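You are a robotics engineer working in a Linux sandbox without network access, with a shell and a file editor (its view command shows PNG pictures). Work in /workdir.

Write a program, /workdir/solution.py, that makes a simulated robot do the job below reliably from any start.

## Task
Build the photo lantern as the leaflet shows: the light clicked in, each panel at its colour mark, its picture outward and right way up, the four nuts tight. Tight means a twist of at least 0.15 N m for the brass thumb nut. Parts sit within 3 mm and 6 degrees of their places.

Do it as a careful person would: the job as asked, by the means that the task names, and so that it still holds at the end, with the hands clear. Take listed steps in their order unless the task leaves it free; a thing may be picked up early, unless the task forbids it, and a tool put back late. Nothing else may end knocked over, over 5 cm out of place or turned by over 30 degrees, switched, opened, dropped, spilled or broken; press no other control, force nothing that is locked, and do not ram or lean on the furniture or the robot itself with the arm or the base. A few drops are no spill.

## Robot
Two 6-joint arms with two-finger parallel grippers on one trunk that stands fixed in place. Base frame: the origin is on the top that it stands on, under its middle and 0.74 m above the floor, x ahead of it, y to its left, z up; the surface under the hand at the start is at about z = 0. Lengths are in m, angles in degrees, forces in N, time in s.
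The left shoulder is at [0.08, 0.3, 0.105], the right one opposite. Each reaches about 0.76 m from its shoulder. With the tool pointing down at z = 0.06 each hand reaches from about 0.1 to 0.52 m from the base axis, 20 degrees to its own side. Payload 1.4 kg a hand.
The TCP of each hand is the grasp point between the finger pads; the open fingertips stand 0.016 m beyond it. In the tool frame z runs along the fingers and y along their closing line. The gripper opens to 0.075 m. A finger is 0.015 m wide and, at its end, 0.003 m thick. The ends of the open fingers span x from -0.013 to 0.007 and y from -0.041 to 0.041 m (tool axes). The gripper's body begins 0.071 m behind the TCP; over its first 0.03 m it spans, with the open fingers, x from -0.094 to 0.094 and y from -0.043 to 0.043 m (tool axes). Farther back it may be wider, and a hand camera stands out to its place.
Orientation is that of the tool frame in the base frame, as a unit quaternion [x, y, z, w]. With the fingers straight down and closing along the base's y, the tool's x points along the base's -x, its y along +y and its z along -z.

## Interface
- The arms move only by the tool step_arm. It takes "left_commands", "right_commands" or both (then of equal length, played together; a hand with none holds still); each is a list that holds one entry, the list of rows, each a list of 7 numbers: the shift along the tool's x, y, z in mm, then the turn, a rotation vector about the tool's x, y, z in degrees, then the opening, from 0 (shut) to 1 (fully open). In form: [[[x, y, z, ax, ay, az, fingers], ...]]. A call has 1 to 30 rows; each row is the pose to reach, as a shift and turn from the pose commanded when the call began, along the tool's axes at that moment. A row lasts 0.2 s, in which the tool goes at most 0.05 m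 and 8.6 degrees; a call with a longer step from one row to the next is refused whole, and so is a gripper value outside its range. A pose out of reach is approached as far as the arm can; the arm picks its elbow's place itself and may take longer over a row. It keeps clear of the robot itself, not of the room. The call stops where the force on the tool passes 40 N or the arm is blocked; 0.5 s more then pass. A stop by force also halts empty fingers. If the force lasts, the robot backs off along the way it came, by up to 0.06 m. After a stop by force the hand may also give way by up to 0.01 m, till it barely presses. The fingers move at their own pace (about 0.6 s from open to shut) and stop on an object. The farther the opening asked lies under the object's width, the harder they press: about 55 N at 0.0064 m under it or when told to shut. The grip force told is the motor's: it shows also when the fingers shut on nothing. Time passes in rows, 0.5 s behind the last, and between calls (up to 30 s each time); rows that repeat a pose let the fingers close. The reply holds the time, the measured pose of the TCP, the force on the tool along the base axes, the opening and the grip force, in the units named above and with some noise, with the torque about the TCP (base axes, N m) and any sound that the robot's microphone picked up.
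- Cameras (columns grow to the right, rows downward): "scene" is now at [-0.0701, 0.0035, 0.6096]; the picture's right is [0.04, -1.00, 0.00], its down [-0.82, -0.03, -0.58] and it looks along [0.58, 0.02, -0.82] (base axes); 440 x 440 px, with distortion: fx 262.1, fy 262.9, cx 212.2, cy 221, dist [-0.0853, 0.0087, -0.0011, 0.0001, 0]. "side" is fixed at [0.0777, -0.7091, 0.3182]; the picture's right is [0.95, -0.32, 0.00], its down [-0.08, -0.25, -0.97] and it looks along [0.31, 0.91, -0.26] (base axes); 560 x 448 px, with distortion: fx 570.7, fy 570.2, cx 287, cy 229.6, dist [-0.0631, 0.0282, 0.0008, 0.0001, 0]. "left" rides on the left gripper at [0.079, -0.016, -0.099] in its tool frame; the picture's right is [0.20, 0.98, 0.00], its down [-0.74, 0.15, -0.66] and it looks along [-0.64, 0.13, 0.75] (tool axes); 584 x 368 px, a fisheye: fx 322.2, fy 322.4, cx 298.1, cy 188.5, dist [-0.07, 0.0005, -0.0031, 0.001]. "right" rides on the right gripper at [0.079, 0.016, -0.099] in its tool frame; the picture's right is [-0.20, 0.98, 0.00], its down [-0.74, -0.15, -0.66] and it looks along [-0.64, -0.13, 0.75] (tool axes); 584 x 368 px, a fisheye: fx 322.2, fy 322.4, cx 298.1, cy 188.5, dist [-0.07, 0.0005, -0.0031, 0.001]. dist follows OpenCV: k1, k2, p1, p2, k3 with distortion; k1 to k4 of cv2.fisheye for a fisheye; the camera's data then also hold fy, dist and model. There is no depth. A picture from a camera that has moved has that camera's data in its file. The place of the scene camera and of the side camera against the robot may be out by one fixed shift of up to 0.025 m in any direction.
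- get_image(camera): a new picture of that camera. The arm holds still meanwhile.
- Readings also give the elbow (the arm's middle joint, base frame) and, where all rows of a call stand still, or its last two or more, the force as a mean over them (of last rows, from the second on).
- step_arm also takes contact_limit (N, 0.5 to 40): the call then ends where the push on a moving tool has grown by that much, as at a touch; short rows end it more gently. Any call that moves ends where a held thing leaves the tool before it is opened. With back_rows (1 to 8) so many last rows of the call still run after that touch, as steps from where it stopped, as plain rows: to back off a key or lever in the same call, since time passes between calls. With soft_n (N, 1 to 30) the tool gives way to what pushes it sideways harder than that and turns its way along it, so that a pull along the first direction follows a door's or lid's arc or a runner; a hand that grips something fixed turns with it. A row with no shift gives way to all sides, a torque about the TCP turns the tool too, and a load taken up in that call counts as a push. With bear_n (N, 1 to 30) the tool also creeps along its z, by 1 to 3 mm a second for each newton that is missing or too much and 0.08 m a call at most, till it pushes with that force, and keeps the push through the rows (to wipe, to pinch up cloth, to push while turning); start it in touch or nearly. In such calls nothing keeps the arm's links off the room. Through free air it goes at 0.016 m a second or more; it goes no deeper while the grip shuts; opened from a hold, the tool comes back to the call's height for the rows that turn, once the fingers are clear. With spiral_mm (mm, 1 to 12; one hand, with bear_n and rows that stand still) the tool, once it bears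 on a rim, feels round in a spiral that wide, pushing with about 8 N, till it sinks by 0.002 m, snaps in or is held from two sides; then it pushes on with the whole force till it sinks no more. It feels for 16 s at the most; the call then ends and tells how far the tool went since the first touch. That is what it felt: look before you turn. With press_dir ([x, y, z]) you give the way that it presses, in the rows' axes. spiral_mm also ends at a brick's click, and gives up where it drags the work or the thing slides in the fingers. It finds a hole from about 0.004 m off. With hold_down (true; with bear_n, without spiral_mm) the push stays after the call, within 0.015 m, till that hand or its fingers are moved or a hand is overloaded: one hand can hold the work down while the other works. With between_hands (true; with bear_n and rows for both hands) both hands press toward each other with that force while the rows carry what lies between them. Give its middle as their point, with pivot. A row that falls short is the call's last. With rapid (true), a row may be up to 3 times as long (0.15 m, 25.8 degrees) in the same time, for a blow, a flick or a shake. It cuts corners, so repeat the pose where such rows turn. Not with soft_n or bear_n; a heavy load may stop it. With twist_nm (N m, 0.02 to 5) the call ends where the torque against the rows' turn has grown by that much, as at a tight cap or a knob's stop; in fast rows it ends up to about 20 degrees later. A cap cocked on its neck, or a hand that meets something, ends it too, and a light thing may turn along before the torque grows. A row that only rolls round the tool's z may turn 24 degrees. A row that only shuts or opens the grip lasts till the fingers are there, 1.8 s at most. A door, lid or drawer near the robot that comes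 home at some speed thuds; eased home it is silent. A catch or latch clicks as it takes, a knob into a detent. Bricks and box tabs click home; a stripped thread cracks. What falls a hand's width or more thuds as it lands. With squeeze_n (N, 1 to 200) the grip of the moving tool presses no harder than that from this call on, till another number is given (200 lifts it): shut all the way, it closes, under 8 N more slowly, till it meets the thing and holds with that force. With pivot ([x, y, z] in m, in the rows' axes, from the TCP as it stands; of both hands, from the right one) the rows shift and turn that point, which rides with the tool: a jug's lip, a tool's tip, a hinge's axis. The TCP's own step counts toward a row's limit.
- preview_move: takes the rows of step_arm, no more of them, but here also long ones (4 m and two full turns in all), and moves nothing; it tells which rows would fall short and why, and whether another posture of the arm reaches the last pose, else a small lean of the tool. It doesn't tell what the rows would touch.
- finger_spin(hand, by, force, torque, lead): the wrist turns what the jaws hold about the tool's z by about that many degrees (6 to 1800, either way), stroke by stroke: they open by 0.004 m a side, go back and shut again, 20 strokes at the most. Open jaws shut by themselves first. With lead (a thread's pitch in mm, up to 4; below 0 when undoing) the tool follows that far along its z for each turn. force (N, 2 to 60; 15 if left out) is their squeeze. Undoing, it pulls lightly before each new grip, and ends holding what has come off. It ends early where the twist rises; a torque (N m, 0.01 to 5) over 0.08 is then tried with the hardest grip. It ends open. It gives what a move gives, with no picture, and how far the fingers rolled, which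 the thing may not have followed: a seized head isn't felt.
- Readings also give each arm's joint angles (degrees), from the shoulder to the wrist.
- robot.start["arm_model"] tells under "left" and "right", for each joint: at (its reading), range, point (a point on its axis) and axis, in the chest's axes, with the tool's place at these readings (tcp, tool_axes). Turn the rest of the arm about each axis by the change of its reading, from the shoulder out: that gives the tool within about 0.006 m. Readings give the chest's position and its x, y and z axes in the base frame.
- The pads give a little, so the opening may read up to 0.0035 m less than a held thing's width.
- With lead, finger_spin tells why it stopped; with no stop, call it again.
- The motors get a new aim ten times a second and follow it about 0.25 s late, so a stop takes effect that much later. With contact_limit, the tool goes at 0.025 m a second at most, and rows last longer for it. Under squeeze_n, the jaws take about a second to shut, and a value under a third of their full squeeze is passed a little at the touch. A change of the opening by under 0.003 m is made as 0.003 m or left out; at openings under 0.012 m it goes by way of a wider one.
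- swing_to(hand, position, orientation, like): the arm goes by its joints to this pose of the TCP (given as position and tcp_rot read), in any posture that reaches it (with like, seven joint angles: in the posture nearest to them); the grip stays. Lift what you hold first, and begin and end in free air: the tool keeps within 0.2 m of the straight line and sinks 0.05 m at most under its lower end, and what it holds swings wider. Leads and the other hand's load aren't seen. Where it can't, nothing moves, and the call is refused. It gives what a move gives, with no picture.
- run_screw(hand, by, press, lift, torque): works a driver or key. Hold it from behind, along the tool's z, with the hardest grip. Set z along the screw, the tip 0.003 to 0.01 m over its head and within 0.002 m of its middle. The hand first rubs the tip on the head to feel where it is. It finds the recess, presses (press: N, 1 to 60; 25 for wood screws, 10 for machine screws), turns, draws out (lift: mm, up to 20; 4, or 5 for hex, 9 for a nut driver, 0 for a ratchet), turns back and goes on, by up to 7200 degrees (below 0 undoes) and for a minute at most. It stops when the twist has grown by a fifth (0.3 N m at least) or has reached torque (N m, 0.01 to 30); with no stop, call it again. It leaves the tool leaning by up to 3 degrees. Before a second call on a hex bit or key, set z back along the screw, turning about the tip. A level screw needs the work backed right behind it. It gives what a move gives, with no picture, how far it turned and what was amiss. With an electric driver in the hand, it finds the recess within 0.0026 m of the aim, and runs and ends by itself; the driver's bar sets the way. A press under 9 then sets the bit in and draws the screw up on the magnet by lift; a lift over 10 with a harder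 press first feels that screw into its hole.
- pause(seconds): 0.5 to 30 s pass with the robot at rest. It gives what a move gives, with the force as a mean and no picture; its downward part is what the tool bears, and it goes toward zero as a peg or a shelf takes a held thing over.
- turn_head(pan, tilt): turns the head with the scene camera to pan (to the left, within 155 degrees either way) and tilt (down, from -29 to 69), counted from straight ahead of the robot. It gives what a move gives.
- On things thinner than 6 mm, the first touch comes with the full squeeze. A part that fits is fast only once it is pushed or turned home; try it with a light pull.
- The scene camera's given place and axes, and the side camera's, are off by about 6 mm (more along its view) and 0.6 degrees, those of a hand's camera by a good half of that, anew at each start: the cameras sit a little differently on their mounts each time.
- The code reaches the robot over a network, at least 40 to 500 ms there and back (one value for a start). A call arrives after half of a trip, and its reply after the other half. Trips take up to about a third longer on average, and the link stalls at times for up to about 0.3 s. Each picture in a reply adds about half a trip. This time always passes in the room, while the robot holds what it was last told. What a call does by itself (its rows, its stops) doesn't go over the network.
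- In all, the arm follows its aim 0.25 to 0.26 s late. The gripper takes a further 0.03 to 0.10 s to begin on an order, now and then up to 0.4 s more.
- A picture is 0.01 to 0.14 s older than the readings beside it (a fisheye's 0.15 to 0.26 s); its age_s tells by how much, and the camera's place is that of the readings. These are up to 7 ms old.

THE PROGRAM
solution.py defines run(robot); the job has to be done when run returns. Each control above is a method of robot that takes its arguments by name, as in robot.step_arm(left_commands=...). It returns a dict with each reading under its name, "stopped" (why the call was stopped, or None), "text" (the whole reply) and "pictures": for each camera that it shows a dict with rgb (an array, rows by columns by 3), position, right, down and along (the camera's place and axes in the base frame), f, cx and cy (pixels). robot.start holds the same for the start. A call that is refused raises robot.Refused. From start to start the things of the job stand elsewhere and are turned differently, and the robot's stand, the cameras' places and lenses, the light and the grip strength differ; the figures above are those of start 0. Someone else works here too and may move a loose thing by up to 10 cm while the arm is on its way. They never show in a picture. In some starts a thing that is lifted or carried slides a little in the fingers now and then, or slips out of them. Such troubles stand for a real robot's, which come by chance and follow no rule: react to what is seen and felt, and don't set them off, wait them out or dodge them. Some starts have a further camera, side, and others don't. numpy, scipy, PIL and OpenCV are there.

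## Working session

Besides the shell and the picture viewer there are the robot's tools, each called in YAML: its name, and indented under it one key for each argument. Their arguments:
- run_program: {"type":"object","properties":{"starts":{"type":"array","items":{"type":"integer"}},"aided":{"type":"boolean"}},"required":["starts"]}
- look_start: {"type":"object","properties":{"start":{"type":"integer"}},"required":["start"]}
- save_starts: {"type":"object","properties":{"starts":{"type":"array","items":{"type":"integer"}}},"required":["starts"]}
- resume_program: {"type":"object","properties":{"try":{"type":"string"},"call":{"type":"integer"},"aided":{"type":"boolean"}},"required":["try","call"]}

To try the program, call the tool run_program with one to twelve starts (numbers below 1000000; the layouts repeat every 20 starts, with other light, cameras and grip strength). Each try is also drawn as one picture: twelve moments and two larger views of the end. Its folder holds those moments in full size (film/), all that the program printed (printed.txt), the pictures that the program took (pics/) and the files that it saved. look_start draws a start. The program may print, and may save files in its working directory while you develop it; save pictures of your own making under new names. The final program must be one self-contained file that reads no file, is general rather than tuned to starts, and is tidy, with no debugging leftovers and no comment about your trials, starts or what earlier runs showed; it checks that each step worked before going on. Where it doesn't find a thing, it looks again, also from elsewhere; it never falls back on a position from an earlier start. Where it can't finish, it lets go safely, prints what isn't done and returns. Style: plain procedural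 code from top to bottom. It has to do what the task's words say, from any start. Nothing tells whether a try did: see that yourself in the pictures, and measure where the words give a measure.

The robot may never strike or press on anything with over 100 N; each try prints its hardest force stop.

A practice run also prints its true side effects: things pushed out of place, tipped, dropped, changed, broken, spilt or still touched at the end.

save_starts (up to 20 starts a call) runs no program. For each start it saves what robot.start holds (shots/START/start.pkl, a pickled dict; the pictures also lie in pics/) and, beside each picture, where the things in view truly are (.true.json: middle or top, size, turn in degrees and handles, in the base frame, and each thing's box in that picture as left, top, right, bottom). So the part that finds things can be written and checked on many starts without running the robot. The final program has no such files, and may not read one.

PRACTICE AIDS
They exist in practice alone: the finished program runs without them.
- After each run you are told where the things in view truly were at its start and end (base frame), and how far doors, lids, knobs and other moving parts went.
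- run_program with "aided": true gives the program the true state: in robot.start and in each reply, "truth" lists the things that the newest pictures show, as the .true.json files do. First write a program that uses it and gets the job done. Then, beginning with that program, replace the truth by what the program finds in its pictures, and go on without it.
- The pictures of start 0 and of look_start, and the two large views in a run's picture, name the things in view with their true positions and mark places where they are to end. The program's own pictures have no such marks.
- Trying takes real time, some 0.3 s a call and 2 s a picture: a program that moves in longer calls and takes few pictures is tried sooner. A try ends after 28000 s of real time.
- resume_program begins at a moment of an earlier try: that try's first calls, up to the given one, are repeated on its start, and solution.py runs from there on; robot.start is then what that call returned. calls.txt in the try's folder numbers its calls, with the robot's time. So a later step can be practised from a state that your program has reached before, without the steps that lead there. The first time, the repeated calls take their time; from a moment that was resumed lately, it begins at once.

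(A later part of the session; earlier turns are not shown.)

```bash
cd /workdir; cat src/hold.py src/steps.py src/dbg.py src/exp6.py src/exp7.py; cat lg.py fake.py env.py
```

```text
# ---------------------------------------------------------------- picking up and fitting in

PAD = np.array([-2.0, 0.0, 7.5])
HOVER = 3.5
SLIDE = np.array([1.0, 0.1, 1.0, 0.15, 1.5, 0.15])


def grip(point, yaw, lean):
    """The tool's pose, in a part's frame, with its pads at point."""
    return pose(point, facing(yaw, lean)) @ pose(-PAD)


def choose_grip(name, options, gap, rise, fall, close, wanted=9.0):
    """The first of the options (hand, grip, goal) that has reach and room at both ends, or else the best."""
    start = place_of(name)
    around = {key: part for key, part in obstacles("left").items() if isinstance(key, str)}
    best = (0.25, None)
    for hand, G, goal in options:
        stops = [start @ G, goal @ G, lifted(goal @ G, fall), lifted(start @ G, rise),
                 lifted(goal @ G, fall / 2), lifted(start @ G, rise / 2)]
        score, joints = 1.0, []
        for T in stops:
            q, margin = reach(hand, T)
            joints.append(q)
            score = min(score, margin / 5)
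            if score <= best[0]:
                break
        for q in joints:
            if score > best[0]:
                score = min(score, clearance(hand, q, gap, around, (name, *close)) / wanted)
        if score > best[0]:
            best = (score, (hand, G, goal))
            if score >= 1:
                break
    if best[1] is None:
        raise Failed("no way was found to hold the %s" % name)
    log("grip", name, best[0], best[1][0], "fingers", (start @ best[1][1])[:3, 2], best[1][1][:3, 3])  #DBG
    return best[1]


def in_tool_axes(name, sigma):
    """The covariance of a held thing's pose whose spread is given along the tool's axes."""
    R = np.kron(np.eye(2), things[name]["pose"][:3, :3])
    return R.T @ np.diag(np.square(sigma)) @ R


def take_hold(hand, name, point, flat):
    """Notes a thing as held at its point: the pads centre it and square it to themselves."""
    X = inv(tool(hand)) @ place_of(name)
    across = X[1, :3]
    if flat:
        k = np.abs(across).argmax()
        squared = np.eye(3)[k] * np.sign(across[k])
    else:
        squared = unit(across * (1, 1, 0))
    R = X[:3, :3] @ rot(np.degrees(np.cross(squared, across)))
    log("   held at", carry(X, point), "gap", arms[hand]["gap"], np.degrees(np.cross(squared, across)))  #DBG
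    put(name, pose(carry(X, point) * (1, 0, 1), R) @ pose(-np.array(point)), np.zeros(6), hand, middle=point)
    loosen(name, in_tool_axes(name, (0.6, 0.25, 0.6, 0.4, 0.8, 0.4 if flat else 1.0)))
    things[name]["width"] = arms[hand]["gap"]


def pick(hand, name, G, width, rise, doubt, flat, spare=14.0):
    """Grips a thing, looking at it from above and again between the fingers; False if it isn't got."""
    above = need(hand, lifted(place_of(name) @ G, rise), reach(hand, place_of(name) @ G)[0])
    around = obstacles(hand)
    wide = [gap for gap in (OPEN, (OPEN + width + spare) / 2) if clearance(hand, above, gap, around, [name]) > 10]
    travel(hand, above, (wide + [width + spare])[0])
    loosen(name, doubt)
    if not observe(hand, name)[0]:
        return False
    glide(hand, lifted(place_of(name) @ G, rise), jaws=width + spare)
    blocked = glide(hand, place_of(name) @ G, 7)
    log("   arrived", difference(place_of(name) @ G, tool(hand)))  #DBG
    if not blocked and np.linalg.norm(difference(place_of(name) @ G, tool(hand))[:3]) < 4:
        learn_sag(hand)
        loosen(name, np.array(doubt) / 3)
        if sight(look(hand), name) != 0:
            glide(hand, place_of(name) @ G)
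            set_jaws(hand, 0)
            if width - 4.5 < arms[hand]["gap"] < width + 1.5 and arms[hand]["gap"] > 0.4:
                take_hold(hand, name, carry(G, PAD), flat)
                return True
            log("   bad gap", arms[hand]["gap"])  #DBG
            set_jaws(hand, width + spare)
    glide(hand, lifted(tool_at(hand, arms[hand]["goal"]), rise))
    return False


def holding(name, T):
    """The tool's pose that puts the held thing at T."""
    return T @ inv(in_holder(name))


def still_held(name):
    gap, width = arms[things[name]["hand"]]["gap"], things[name]["width"]
    return gap > max(width - 3, width / 2)


def measure_held(name, others, slide=1.0):
    """Looks at the held thing, and at the things it is to meet, with both cameras."""
    hand = things[name]["hand"]
    for scale in (slide, 5.0):
        loosen(name, in_tool_axes(name, SLIDE * scale))
        shares = [observe(h, *others, name)[-1] for h in (hand, other(hand))]
        if any(shares):
            return True
    return False


def ramp_to(hand, q, gain):
    """Comes down to q the same way each time, so that friction leaves the same lag, and learns that lag."""
    arm = arms[hand]
    rise = jacobian(hand, q)[2]
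    ways = np.where(np.abs(rise) > 0.4, np.sign(rise), 1)
    aim = q + arm["sag"] - ways * FRICTION
    aims = [aim + ways * (0.8, 1, 1, 0.9, 0.9, 0.9) * k for k in (1, 1, 1, 0.75, 0.5, 0.25, 0)]
    arm["goal"] = q
    play(hand, in_rows(hand, arm["aim"], np.clip(aims, arm["limits"][:, 0] + 0.2, arm["limits"][:, 1] - 0.2)))
    arm["sag"] += gain * np.clip(q - arm["q"], -0.8, 0.8)


def sink(name, goal, points, tolerance, depth, others):
    """Brings points of the held thing just over their places at goal(), and lowers it by the shoulder alone.

    The other joints stay stuck where they are, so the thing comes down where it was measured.
    Returns how far it went in."""
    hand = things[name]["hand"]
    arm = arms[hand]
    points = np.array(points, float)
    shoulder = np.eye(6)[1]
    for n in range(18):
        q = need(hand, holding(name, goal()))
        shoulder_up = shoulder / jacobian(hand, q, carry(in_holder(name), points[0]))[2, 1]
        ramp_to(hand, q + shoulder_up * (HOVER + 2 * (n == 0)), max(0.8 / (1 + 0.4 * n), 0.25))
        if n == 1:
            measure_held(name, others, 0.2)
        down = tool_at(hand, arm["q"] + shoulder * (q - arm["q"])) @ in_holder(name)
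        miss = (carry(down, points) - carry(goal(), points)) @ goal()[:3, :2]
        log("   home", n, miss.ravel(), "z", (carry(place_of(name), points[0]) - carry(goal(), points[0]))[2].round(1))  #DBG
        if n and (np.abs(miss) < np.array(tolerance) * (1 + n / 16)).all():
            break
    height = (carry(place_of(name), points[0]) - carry(goal(), points[0]))[2]
    arm["goal"] = arm["q"] - shoulder_up * (height + depth)
    play(hand, [arm["aim"] - shoulder_up * (height + depth) * k for k in (0.2, 0.4, 0.6, 0.8, 1, 1)])
    off = carry(place_of(name), points[0]) - carry(goal(), points[0])
    log("   sank", off, arm["force"])  #DBG
    return -off[2] if np.hypot(off[0], off[1]) < 3 else 0.0


def wiggle(name, T, size, spin):
    """Circles the held thing's aim round T, so that it can fall into a hole that it stands on."""
    hand = things[name]["hand"]
    path = [arms[hand]["goal"]]
    for k in range(19):
        r, a = min(1, (k + 1) / 4, (18 - k) / 5), k * np.pi / 3.5
        shaken = pose(T[:3, 3] + r * size * np.array([np.cos(a), np.sin(a), 0]),
                      turn(r * spin * np.sin(0.6 * a)) @ T[:3, :3])
        path.append(need(hand, holding(name, shaken), path[-1]))
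    follow(hand, path[1:])


def lower(name, T, slack=1.2, step=7.0):
    """Lowers a held thing, which is guided, to T; wiggles it where it hangs. True if it gets there."""
    hand = things[name]["hand"]
    stuck = 0
    while stuck < 4:
        above = place_of(name)[2, 3] - T[2, 3]
        level = max(above - (14 if stuck else 32), 0)
        glide(hand, holding(name, lifted(T, level - 2.5)), step)
        if place_of(name)[2, 3] - T[2, 3] - level > slack:
            stuck += 1
            wiggle(name, lifted(T, max(place_of(name)[2, 3] - T[2, 3] - 5, -3)), 1.5 + stuck, 1.0 + stuck)
        log("   lower", level, difference(place_of(name), T), arms[hand]["force"], stuck)  #DBG
        if place_of(name)[2, 3] - T[2, 3] < slack:
            return True
    return False


def press(hand, tip, force, rows=6):
    """Leans the joints' aims off their places so that a point of the tool pushes straight down with force."""
    arm = arms[hand]
    torques = np.degrees(jacobian(hand, arm["q"], tip)[2]) * -force / 1000
    aim = np.clip(arm["q"] + arm["sag"] + torques / STIFFNESS, arm["limits"][:, 0] + 0.2, arm["limits"][:, 1] - 0.2)
    arm["goal"] = arm["q"].copy()
    return play(hand, in_rows(hand, arm["aim"], np.linspace(arm["aim"], aim, rows + 1)[1:]))


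def ease(hand):
    """Takes the aims back to where the joints are, so that the hand pushes on nothing."""
    arm = arms[hand]
    arm["goal"] = arm["q"].copy()
    play(hand, in_rows(hand, arm["aim"], np.linspace(arm["aim"], arm["q"] + arm["sag"], 4)[1:]))


def let_go(name, sigma, rise, spare=10.0):
    """Opens the fingers a little and draws them off upward."""
    hand = things[name]["hand"]
    ease(hand)
    put(name, place_of(name), sigma)
    set_jaws(hand, things[name]["width"] + spare)
    glide(hand, lifted(tool(hand), rise), 9)


# ---------------------------------------------------------------- the steps of the leaflet

def on_base(T):
    return place_of("base") @ T


def carry_over(name, T, rise):
    """Lifts what was just gripped and takes it to T."""
    hand = things[name]["hand"]
    glide(hand, lifted(tool(hand), rise), 8)
    travel(hand, holding(name, T))


def fit_light():
    start = place_of("light")
    options = []
    for lean in (15, 22, 30, 38):
        for hand in sorted(HANDS, key=lambda h: np.linalg.norm(foot_of(h) - start[:3, 3])):
            for end in range(-180, 180, 15):
                for yaw in bearing(hand, start[:3, 3]) + np.array([0, -40, 40]):
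                    if abs(wrap(end - bearing(hand, (0, 0)))) < 80:
                        G = inv(pose(R=start)) @ grip((0, 0, 15.5), yaw, lean)
                        options.append((hand, G, pose((0, 0, BASE_TOP), turn(end - yaw) @ start[:3, :3])))
    hand, G, goal = choose_grip("light", options, 52, 35, 105, ("board", "base"))
    if not pick(hand, "light", G, 44, 35, (3, 3, 0.2, 0.2, 0.2, 0.1), False):
        return False
    carry_over("light", lifted(on_base(goal), 105), 35)
    glide(hand, holding("light", lifted(on_base(goal), 14)))
    go_and_watch(other(hand), (0, 0, 40), ["light", "base"])
    measure_held("light", [])
    link["heard"] = ""
    for _ in range(4):
        if sink("light", lambda: lifted(on_base(goal), RING_TOP - BASE_TOP), [(0, 0, 0)], (0.5, 0.5), 5, []) < 0.9:
            continue
        for force in (12, 19, 25, 32):
            press(hand, in_holder("light")[:3, 3], force, 3)
            if "heard" in link["heard"]:
                break
        ease(hand)
        if "heard" in link["heard"]:
            break
    let_go("light", (1, 1, 2, 1, 1, 0.1), 100, 7)
    put("light", on_base(goal), (1, 1, 1, 1, 1, 0.1))
    observe(hand, "light")
    log("light", difference(place_of("light"), on_base(goal)))  #DBG
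    return True


def fit_post(name, rod):
    options = [(hand, grip((0, 0, height), yaw, lean), pose((*rod, FLOOR), turn(end - yaw)))
               for lean in (22, 28, 34, 40, 46) for height in (64, 54) for hand in HANDS
               for yaw in (0, -90, 90) for end in (0, -90, 90)]
    hand, G, goal = choose_grip(name, options, 32, 40, ROD_TOP - FLOOR + 10, ("base",))
    if not pick(hand, name, G, 20, 45, (1, 1, 0.2, 0.3, 0.3, 2), True):
        return False
    carry_over(name, lifted(on_base(goal), ROD_TOP - FLOOR + 10), 28)
    for _ in range(4):
        if sink(name, lambda: lifted(on_base(goal), ROD_TOP - FLOOR), [(0, 0, 0)], (0.7, 0.7), 8, []) > 4:
            break
    lower(name, on_base(goal))
    let_go(name, (0.6, 0.6, 2, 0.3, 0.3, 1.5), 75)
    observe(hand, name)
    observe(other(hand), name)
    log(name, difference(place_of(name), on_base(goal)))  #DBG
    return True


import pickle, os, time
np.set_printoptions(suppress=True, linewidth=220, precision=2)
DBG = {"calls": [], "pics": 0, "sights": []}
def log(*a):
    with open(DBG.get("logfile", "log.txt"), "a") as f: print(f"[{len(DBG['calls'])+DBG.get('first',0)}]", *a, file=f)
def log_reply(hand, reply):
    extra = [l for l in reply["text"].split("\n") if l and not l.startswith(("time", "left_", "right_", "chest", "head", "left joints", "right joints"))]
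    if extra: log("   TEXT", extra)
def log_pic(pic):
    pic["n"] = len(DBG["calls"]) + DBG.get("first", 0)
def log_sight(pic, name, view, z, L, share, count, good):
    log("   sight", pic["hand"], name, "ok" if good else "BAD", f"{share:.2f} {count} z2={z@z:.1f}", L @ z)
    if "hook" in DBG: DBG["hook"](pic, name, view, z, good)
def truth(word):
    for c in DBG["calls"][::-1]:
        if c[2].get("truth"): return [o for o in c[2]["truth"] if word in o["name"]]
    return [o for o in link["robot"].start.get("truth", []) if word in o["name"]]
class Recorder:
    def __init__(s, robot): s.r = robot; s.start = robot.start; s.Refused = robot.Refused
    def __getattr__(s, k):
        def call(**kw):
            r = getattr(s.r, k)(**kw); DBG["calls"].append((k, kw, r)); return r
        return call
def checkpoint(tag):
    if "hook" in DBG: return
    pickle.dump(dict(arms=arms, belief=belief, things=things, link={k: v for k, v in link.items() if k not in ("robot", "reply")}, n=len(DBG["calls"]) + DBG.get("first", 0)), open(f"cp_{tag}.pkl", "wb"))
    log("CHECKPOINT", tag)
def restore(robot, path):
    c = pickle.load(open(path, "rb")); arms.update(c["arms"]); belief.update(c["belief"]); things.update(c["things"]); link.update(c["link"]); link["robot"] = robot; DBG["first"] = c["n"]
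def run(robot):
    rec = Recorder(robot)
    try: main(rec)
    except BaseException:
        import traceback; log(traceback.format_exc()); print(traceback.format_exc()[-600:])
    finally:
        if "hook" not in DBG: pickle.dump((dict(robot.start), DBG["calls"]), open("log.pkl", "wb"))
def rough(word):
    return [carry(from_robot(), np.array(o['centre'])*1000) for o in truth(word)]
def main(robot):
    find_kit(robot)
    c=rough('puck')[0]
    put('light',pose((c[0],c[1],10)),(3,3,.3,.3,.3,.1),shape=light_shape(),middle=(0,0,10))
    o=truth('roof')[0];c=rough('roof')[0]
    put('roof',pose((c[0],c[1],10),turn(o['yaw'])),(3,3,1,1,1,3),shape=roof_shape(),middle=(0,0,10))
    checkpoint('kit')
    assert fit_light()
    checkpoint('light')
    rest('left');rest('right')
    go_and_watch('right',(0,0,120),['base'],(280,330))
    for k,rod in zip((1,2,0,3),RODS[[3,0,2,1]]):
        assert fit_post('post %d'%k,rod)
        checkpoint('post%d'%k)
    rest('left');rest('right')
    checkpoint('posts')
def main(robot):
    find_kit(robot)
    h='left';A=arms[h];out=[]
    travel(h,pose((30,-10,165),facing(-35,22)))
    q=A['goal'].copy();observe(h);observe(h)
    def shot(tag):
        pic=look(h);T=in_camera(h,'base');sh=things['base']['shape']
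        s=np.array([1.5,1.5,1.5,.3,.3,.3])
        z,cov,share,n=fit([(pic,sh,lambda z:T@nudge(z),all_but(blockers_for(h),'base'))],s,wide=True)
        true=inv(T@nudge(z))@inv(mount_of(h))
        out.append((tag,A['q'].copy(),A['slack'].copy(),true,tool(h),share))
    ways=np.array([1,-1,-1,1,-1,-1.])
    for name,ks in (('ramp4',(1,1,1,.75,.5,.25,0)),('ramp8',(1,1,1,.8,.6,.45,.3,.2,.1,.05,0))):
        for k in range(9):
            play(h,[q+ways*a for a in ks]);shot(name)
    steps=[]
    for j in (4,3,0):
        for d in [.05]*14+[-.05]*22+[.15]*6:
            aim=A['aim'].copy();aim[j]+=d
            play(h,[aim]);steps.append((j,d,read_pose(DBG['calls'][-1][2],h)[:3,3],jacobian(h,A['q'])[:3,j]))
        shot('after%d'%j)
    pickle.dump((out,steps,jacobian(h,q),from_robot()),open('f.pkl','wb'))
"""lg.py run first last [skipwords]: compact log"""
import sys,re
run,a,b=sys.argv[1],int(sys.argv[2]),int(sys.argv[3]);skip=sys.argv[4].split(',') if len(sys.argv)>4 else []
import glob,os
f=run if os.path.isfile(run) else glob.glob(f'runs/{run}*/log.txt')[0]
out=[];homes=[];n=0
for l in open(f):
    m=re.match(r'\[(\d+)\] +(.*)',l)
    if not m:
        if a<=n<=b and re.match(r'\S*(Error|Failed)',l):out.append(l.strip()[:150])
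        continue
    n,t=int(m[1]),m[2]
    if not a<=n<=b or any(w in t for w in skip+['route','Traceback']):continue
    if re.match(r'sight \w+ (base|board) ok',t) and 'allsight' not in skip:continue
    t=re.sub(r' +',' ',t).replace('[ ','[').replace(' ]',']').replace('out of reach, approached as far as the arm can','OOR')
    t=re.sub(r'(\d\.\d\d)\d+',r'\1',t)
    if t.startswith('home'):homes.append(t);continue
    if homes:out.append(f'  homes x{len(homes)}: {homes[-1]}');homes=[]
    if out and t[:30]==out[-1].split(' ',1)[-1][:30] and 'TEXT' in t:continue
    out.append(f'{n} {t[:150]}')
print('\n'.join(out[:int(os.environ.get('N',70))]))
"""dry run of solution.py on an arm with plain deadband and static pictures (checks reach and syntax)"""
import sys,pickle,numpy as np,os,json
g={};exec(compile(open('/workdir/solution.py').read(),'solution.py','exec'),g)
st=pickle.load(open(f'/workdir/shots/{sys.argv[1]}/start.pkl','rb'))
os.makedirs('/tmp/fake',exist_ok=True);os.chdir('/tmp/fake');open('log.txt','w')
class R:
    start=st;Refused=ValueError
    def __init__(s): s.T={h:g['read_pose'](st,h) for h in g['HANDS']};s.op={h:.075 for h in s.T};s.t=0;s.w={};s.q={};s.a={};s.n=0
    def Q(s,h):
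        if h not in s.q:s.q[h]=g['arms'][h]['at'].copy();s.a[h]=s.q[h].copy()
        return s.q[h]
    def rep(s):
        r=dict(stopped=None,text='click',time=s.t);s.n+=1
        for h in s.T:
            q=s.Q(h);T=g['chain'](h,q)[0]
            r.update({h+'_position':T[:3,3]/1000,h+'_tcp_rot':g['Rotation'].from_matrix(T[:3,:3]).as_quat(),h+'_joint angles':np.insert(q,2,0),h+'_opening':s.op[h],h+'_contact_force':[0,0,0],h+'_ft_torque':[0,0,0]})
        return r
    def pause(s,**k):return s.rep()
    def step_arm(s,**k):
        for h in s.T:
            if h+'_commands' in k:
                s.Q(h);rows=np.array(k[h+'_commands'][0]);s.t+=len(rows)*.2+.5
                for row in rows:
                    s.a[h]=g['solve'](h,lambda q:g['chain'](h,q)[0],s.T[h]@g['nudge'](row),s.a[h])[0]
                    s.q[h]=np.clip(s.q[h],s.a[h]-g['FRICTION'],s.a[h]+g['FRICTION'])
                    s.op[h]=row[6]*.075 if row[6]>0 else g['DBG'].get('width',0)/1000
                s.T[h]=s.T[h]@g['nudge'](rows[-1]);assert len(rows)<=30 and np.linalg.norm(np.diff(np.vstack([np.zeros(7),rows]),axis=0)[:,3:6],axis=1).max()<(25 if k.get('rapid') else 8.6)
        return s.rep()
    def get_image(s,camera):
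        s.n+=1;p=dict(st['pictures'][camera]);C=g['chain'](camera,s.Q(camera))[0]@g['arms'][camera]['mount']
        p.update(position=C[:3,3]/1000,right=C[:3,0],down=C[:3,1],along=C[:3,2]);return dict(pictures={camera:p})
st['truth']=json.load(open(f'/workdir/shots/{sys.argv[1]}/pics/000_scene.true.json'))['things']
b=[o for o in st['truth'] if o['name']=='lantern base'][0]['centre']
g['spot_base']=lambda p:True;g['sight']=lambda *a,**k:1.0;g['kit_in_scene']=lambda p:g['pose']((b[0]*1000,b[1]*1000,0));g['DBG']['fake']=True
pick=g['pick']
def p2(hand,name,G,width,*a,**k):g['DBG']['width']=width;return pick(hand,name,G,width,*a,**k)
g['pick']=p2
r=R();g['run'](r);print('time',round(r.t),'calls',r.n);print(''.join(l for l in open('log.txt') if not any(w in l for w in('TEXT','home','lower','arrived','sank','held at','route','fingers','calibrated')) or 'grip' in l)[-int(sys.argv[2]) if len(sys.argv)>2 else -1200:])
"""setup(n): namespace of solution.py with the kit of layout n placed, no robot"""
import pickle,json,numpy as np
exec(compile(open('/workdir/solution.py').read(),'solution.py','exec'))
DBG['logfile']='/dev/null'
def setup(n):
    st=pickle.load(open(f'/workdir/shots/{n}/start.pkl','rb'))
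    st['truth']=json.load(open(f'/workdir/shots/{n}/pics/000_scene.true.json'))['things']
    class R: start=st
    things.clear();belief.update(x=np.zeros(0),P=np.zeros((0,0)),blocks={})
    set_up_arms(R);b=[o for o in st['truth'] if o['name']=='lantern base'][0]['centre']
    set_up_belief(pose((b[0]*1000,b[1]*1000,0)))
    put("base", pose(), np.full(6, 0.01), shape=base_shape(), middle=(0, 0, 50))
    put("board", pose(), np.zeros(6), shape=board_shape())
    put("room", pose(), np.zeros(6), shape=room_shape([foot_of("left"), foot_of("right"), from_robot()[:3, 3]]))
    for h in HANDS:
        arms[h]['q']=rest_joints(h);arms[h]['goal']=arms[h]['q'].copy();arms[h]['slack']=arms[h]['q'].copy()
    return st
```

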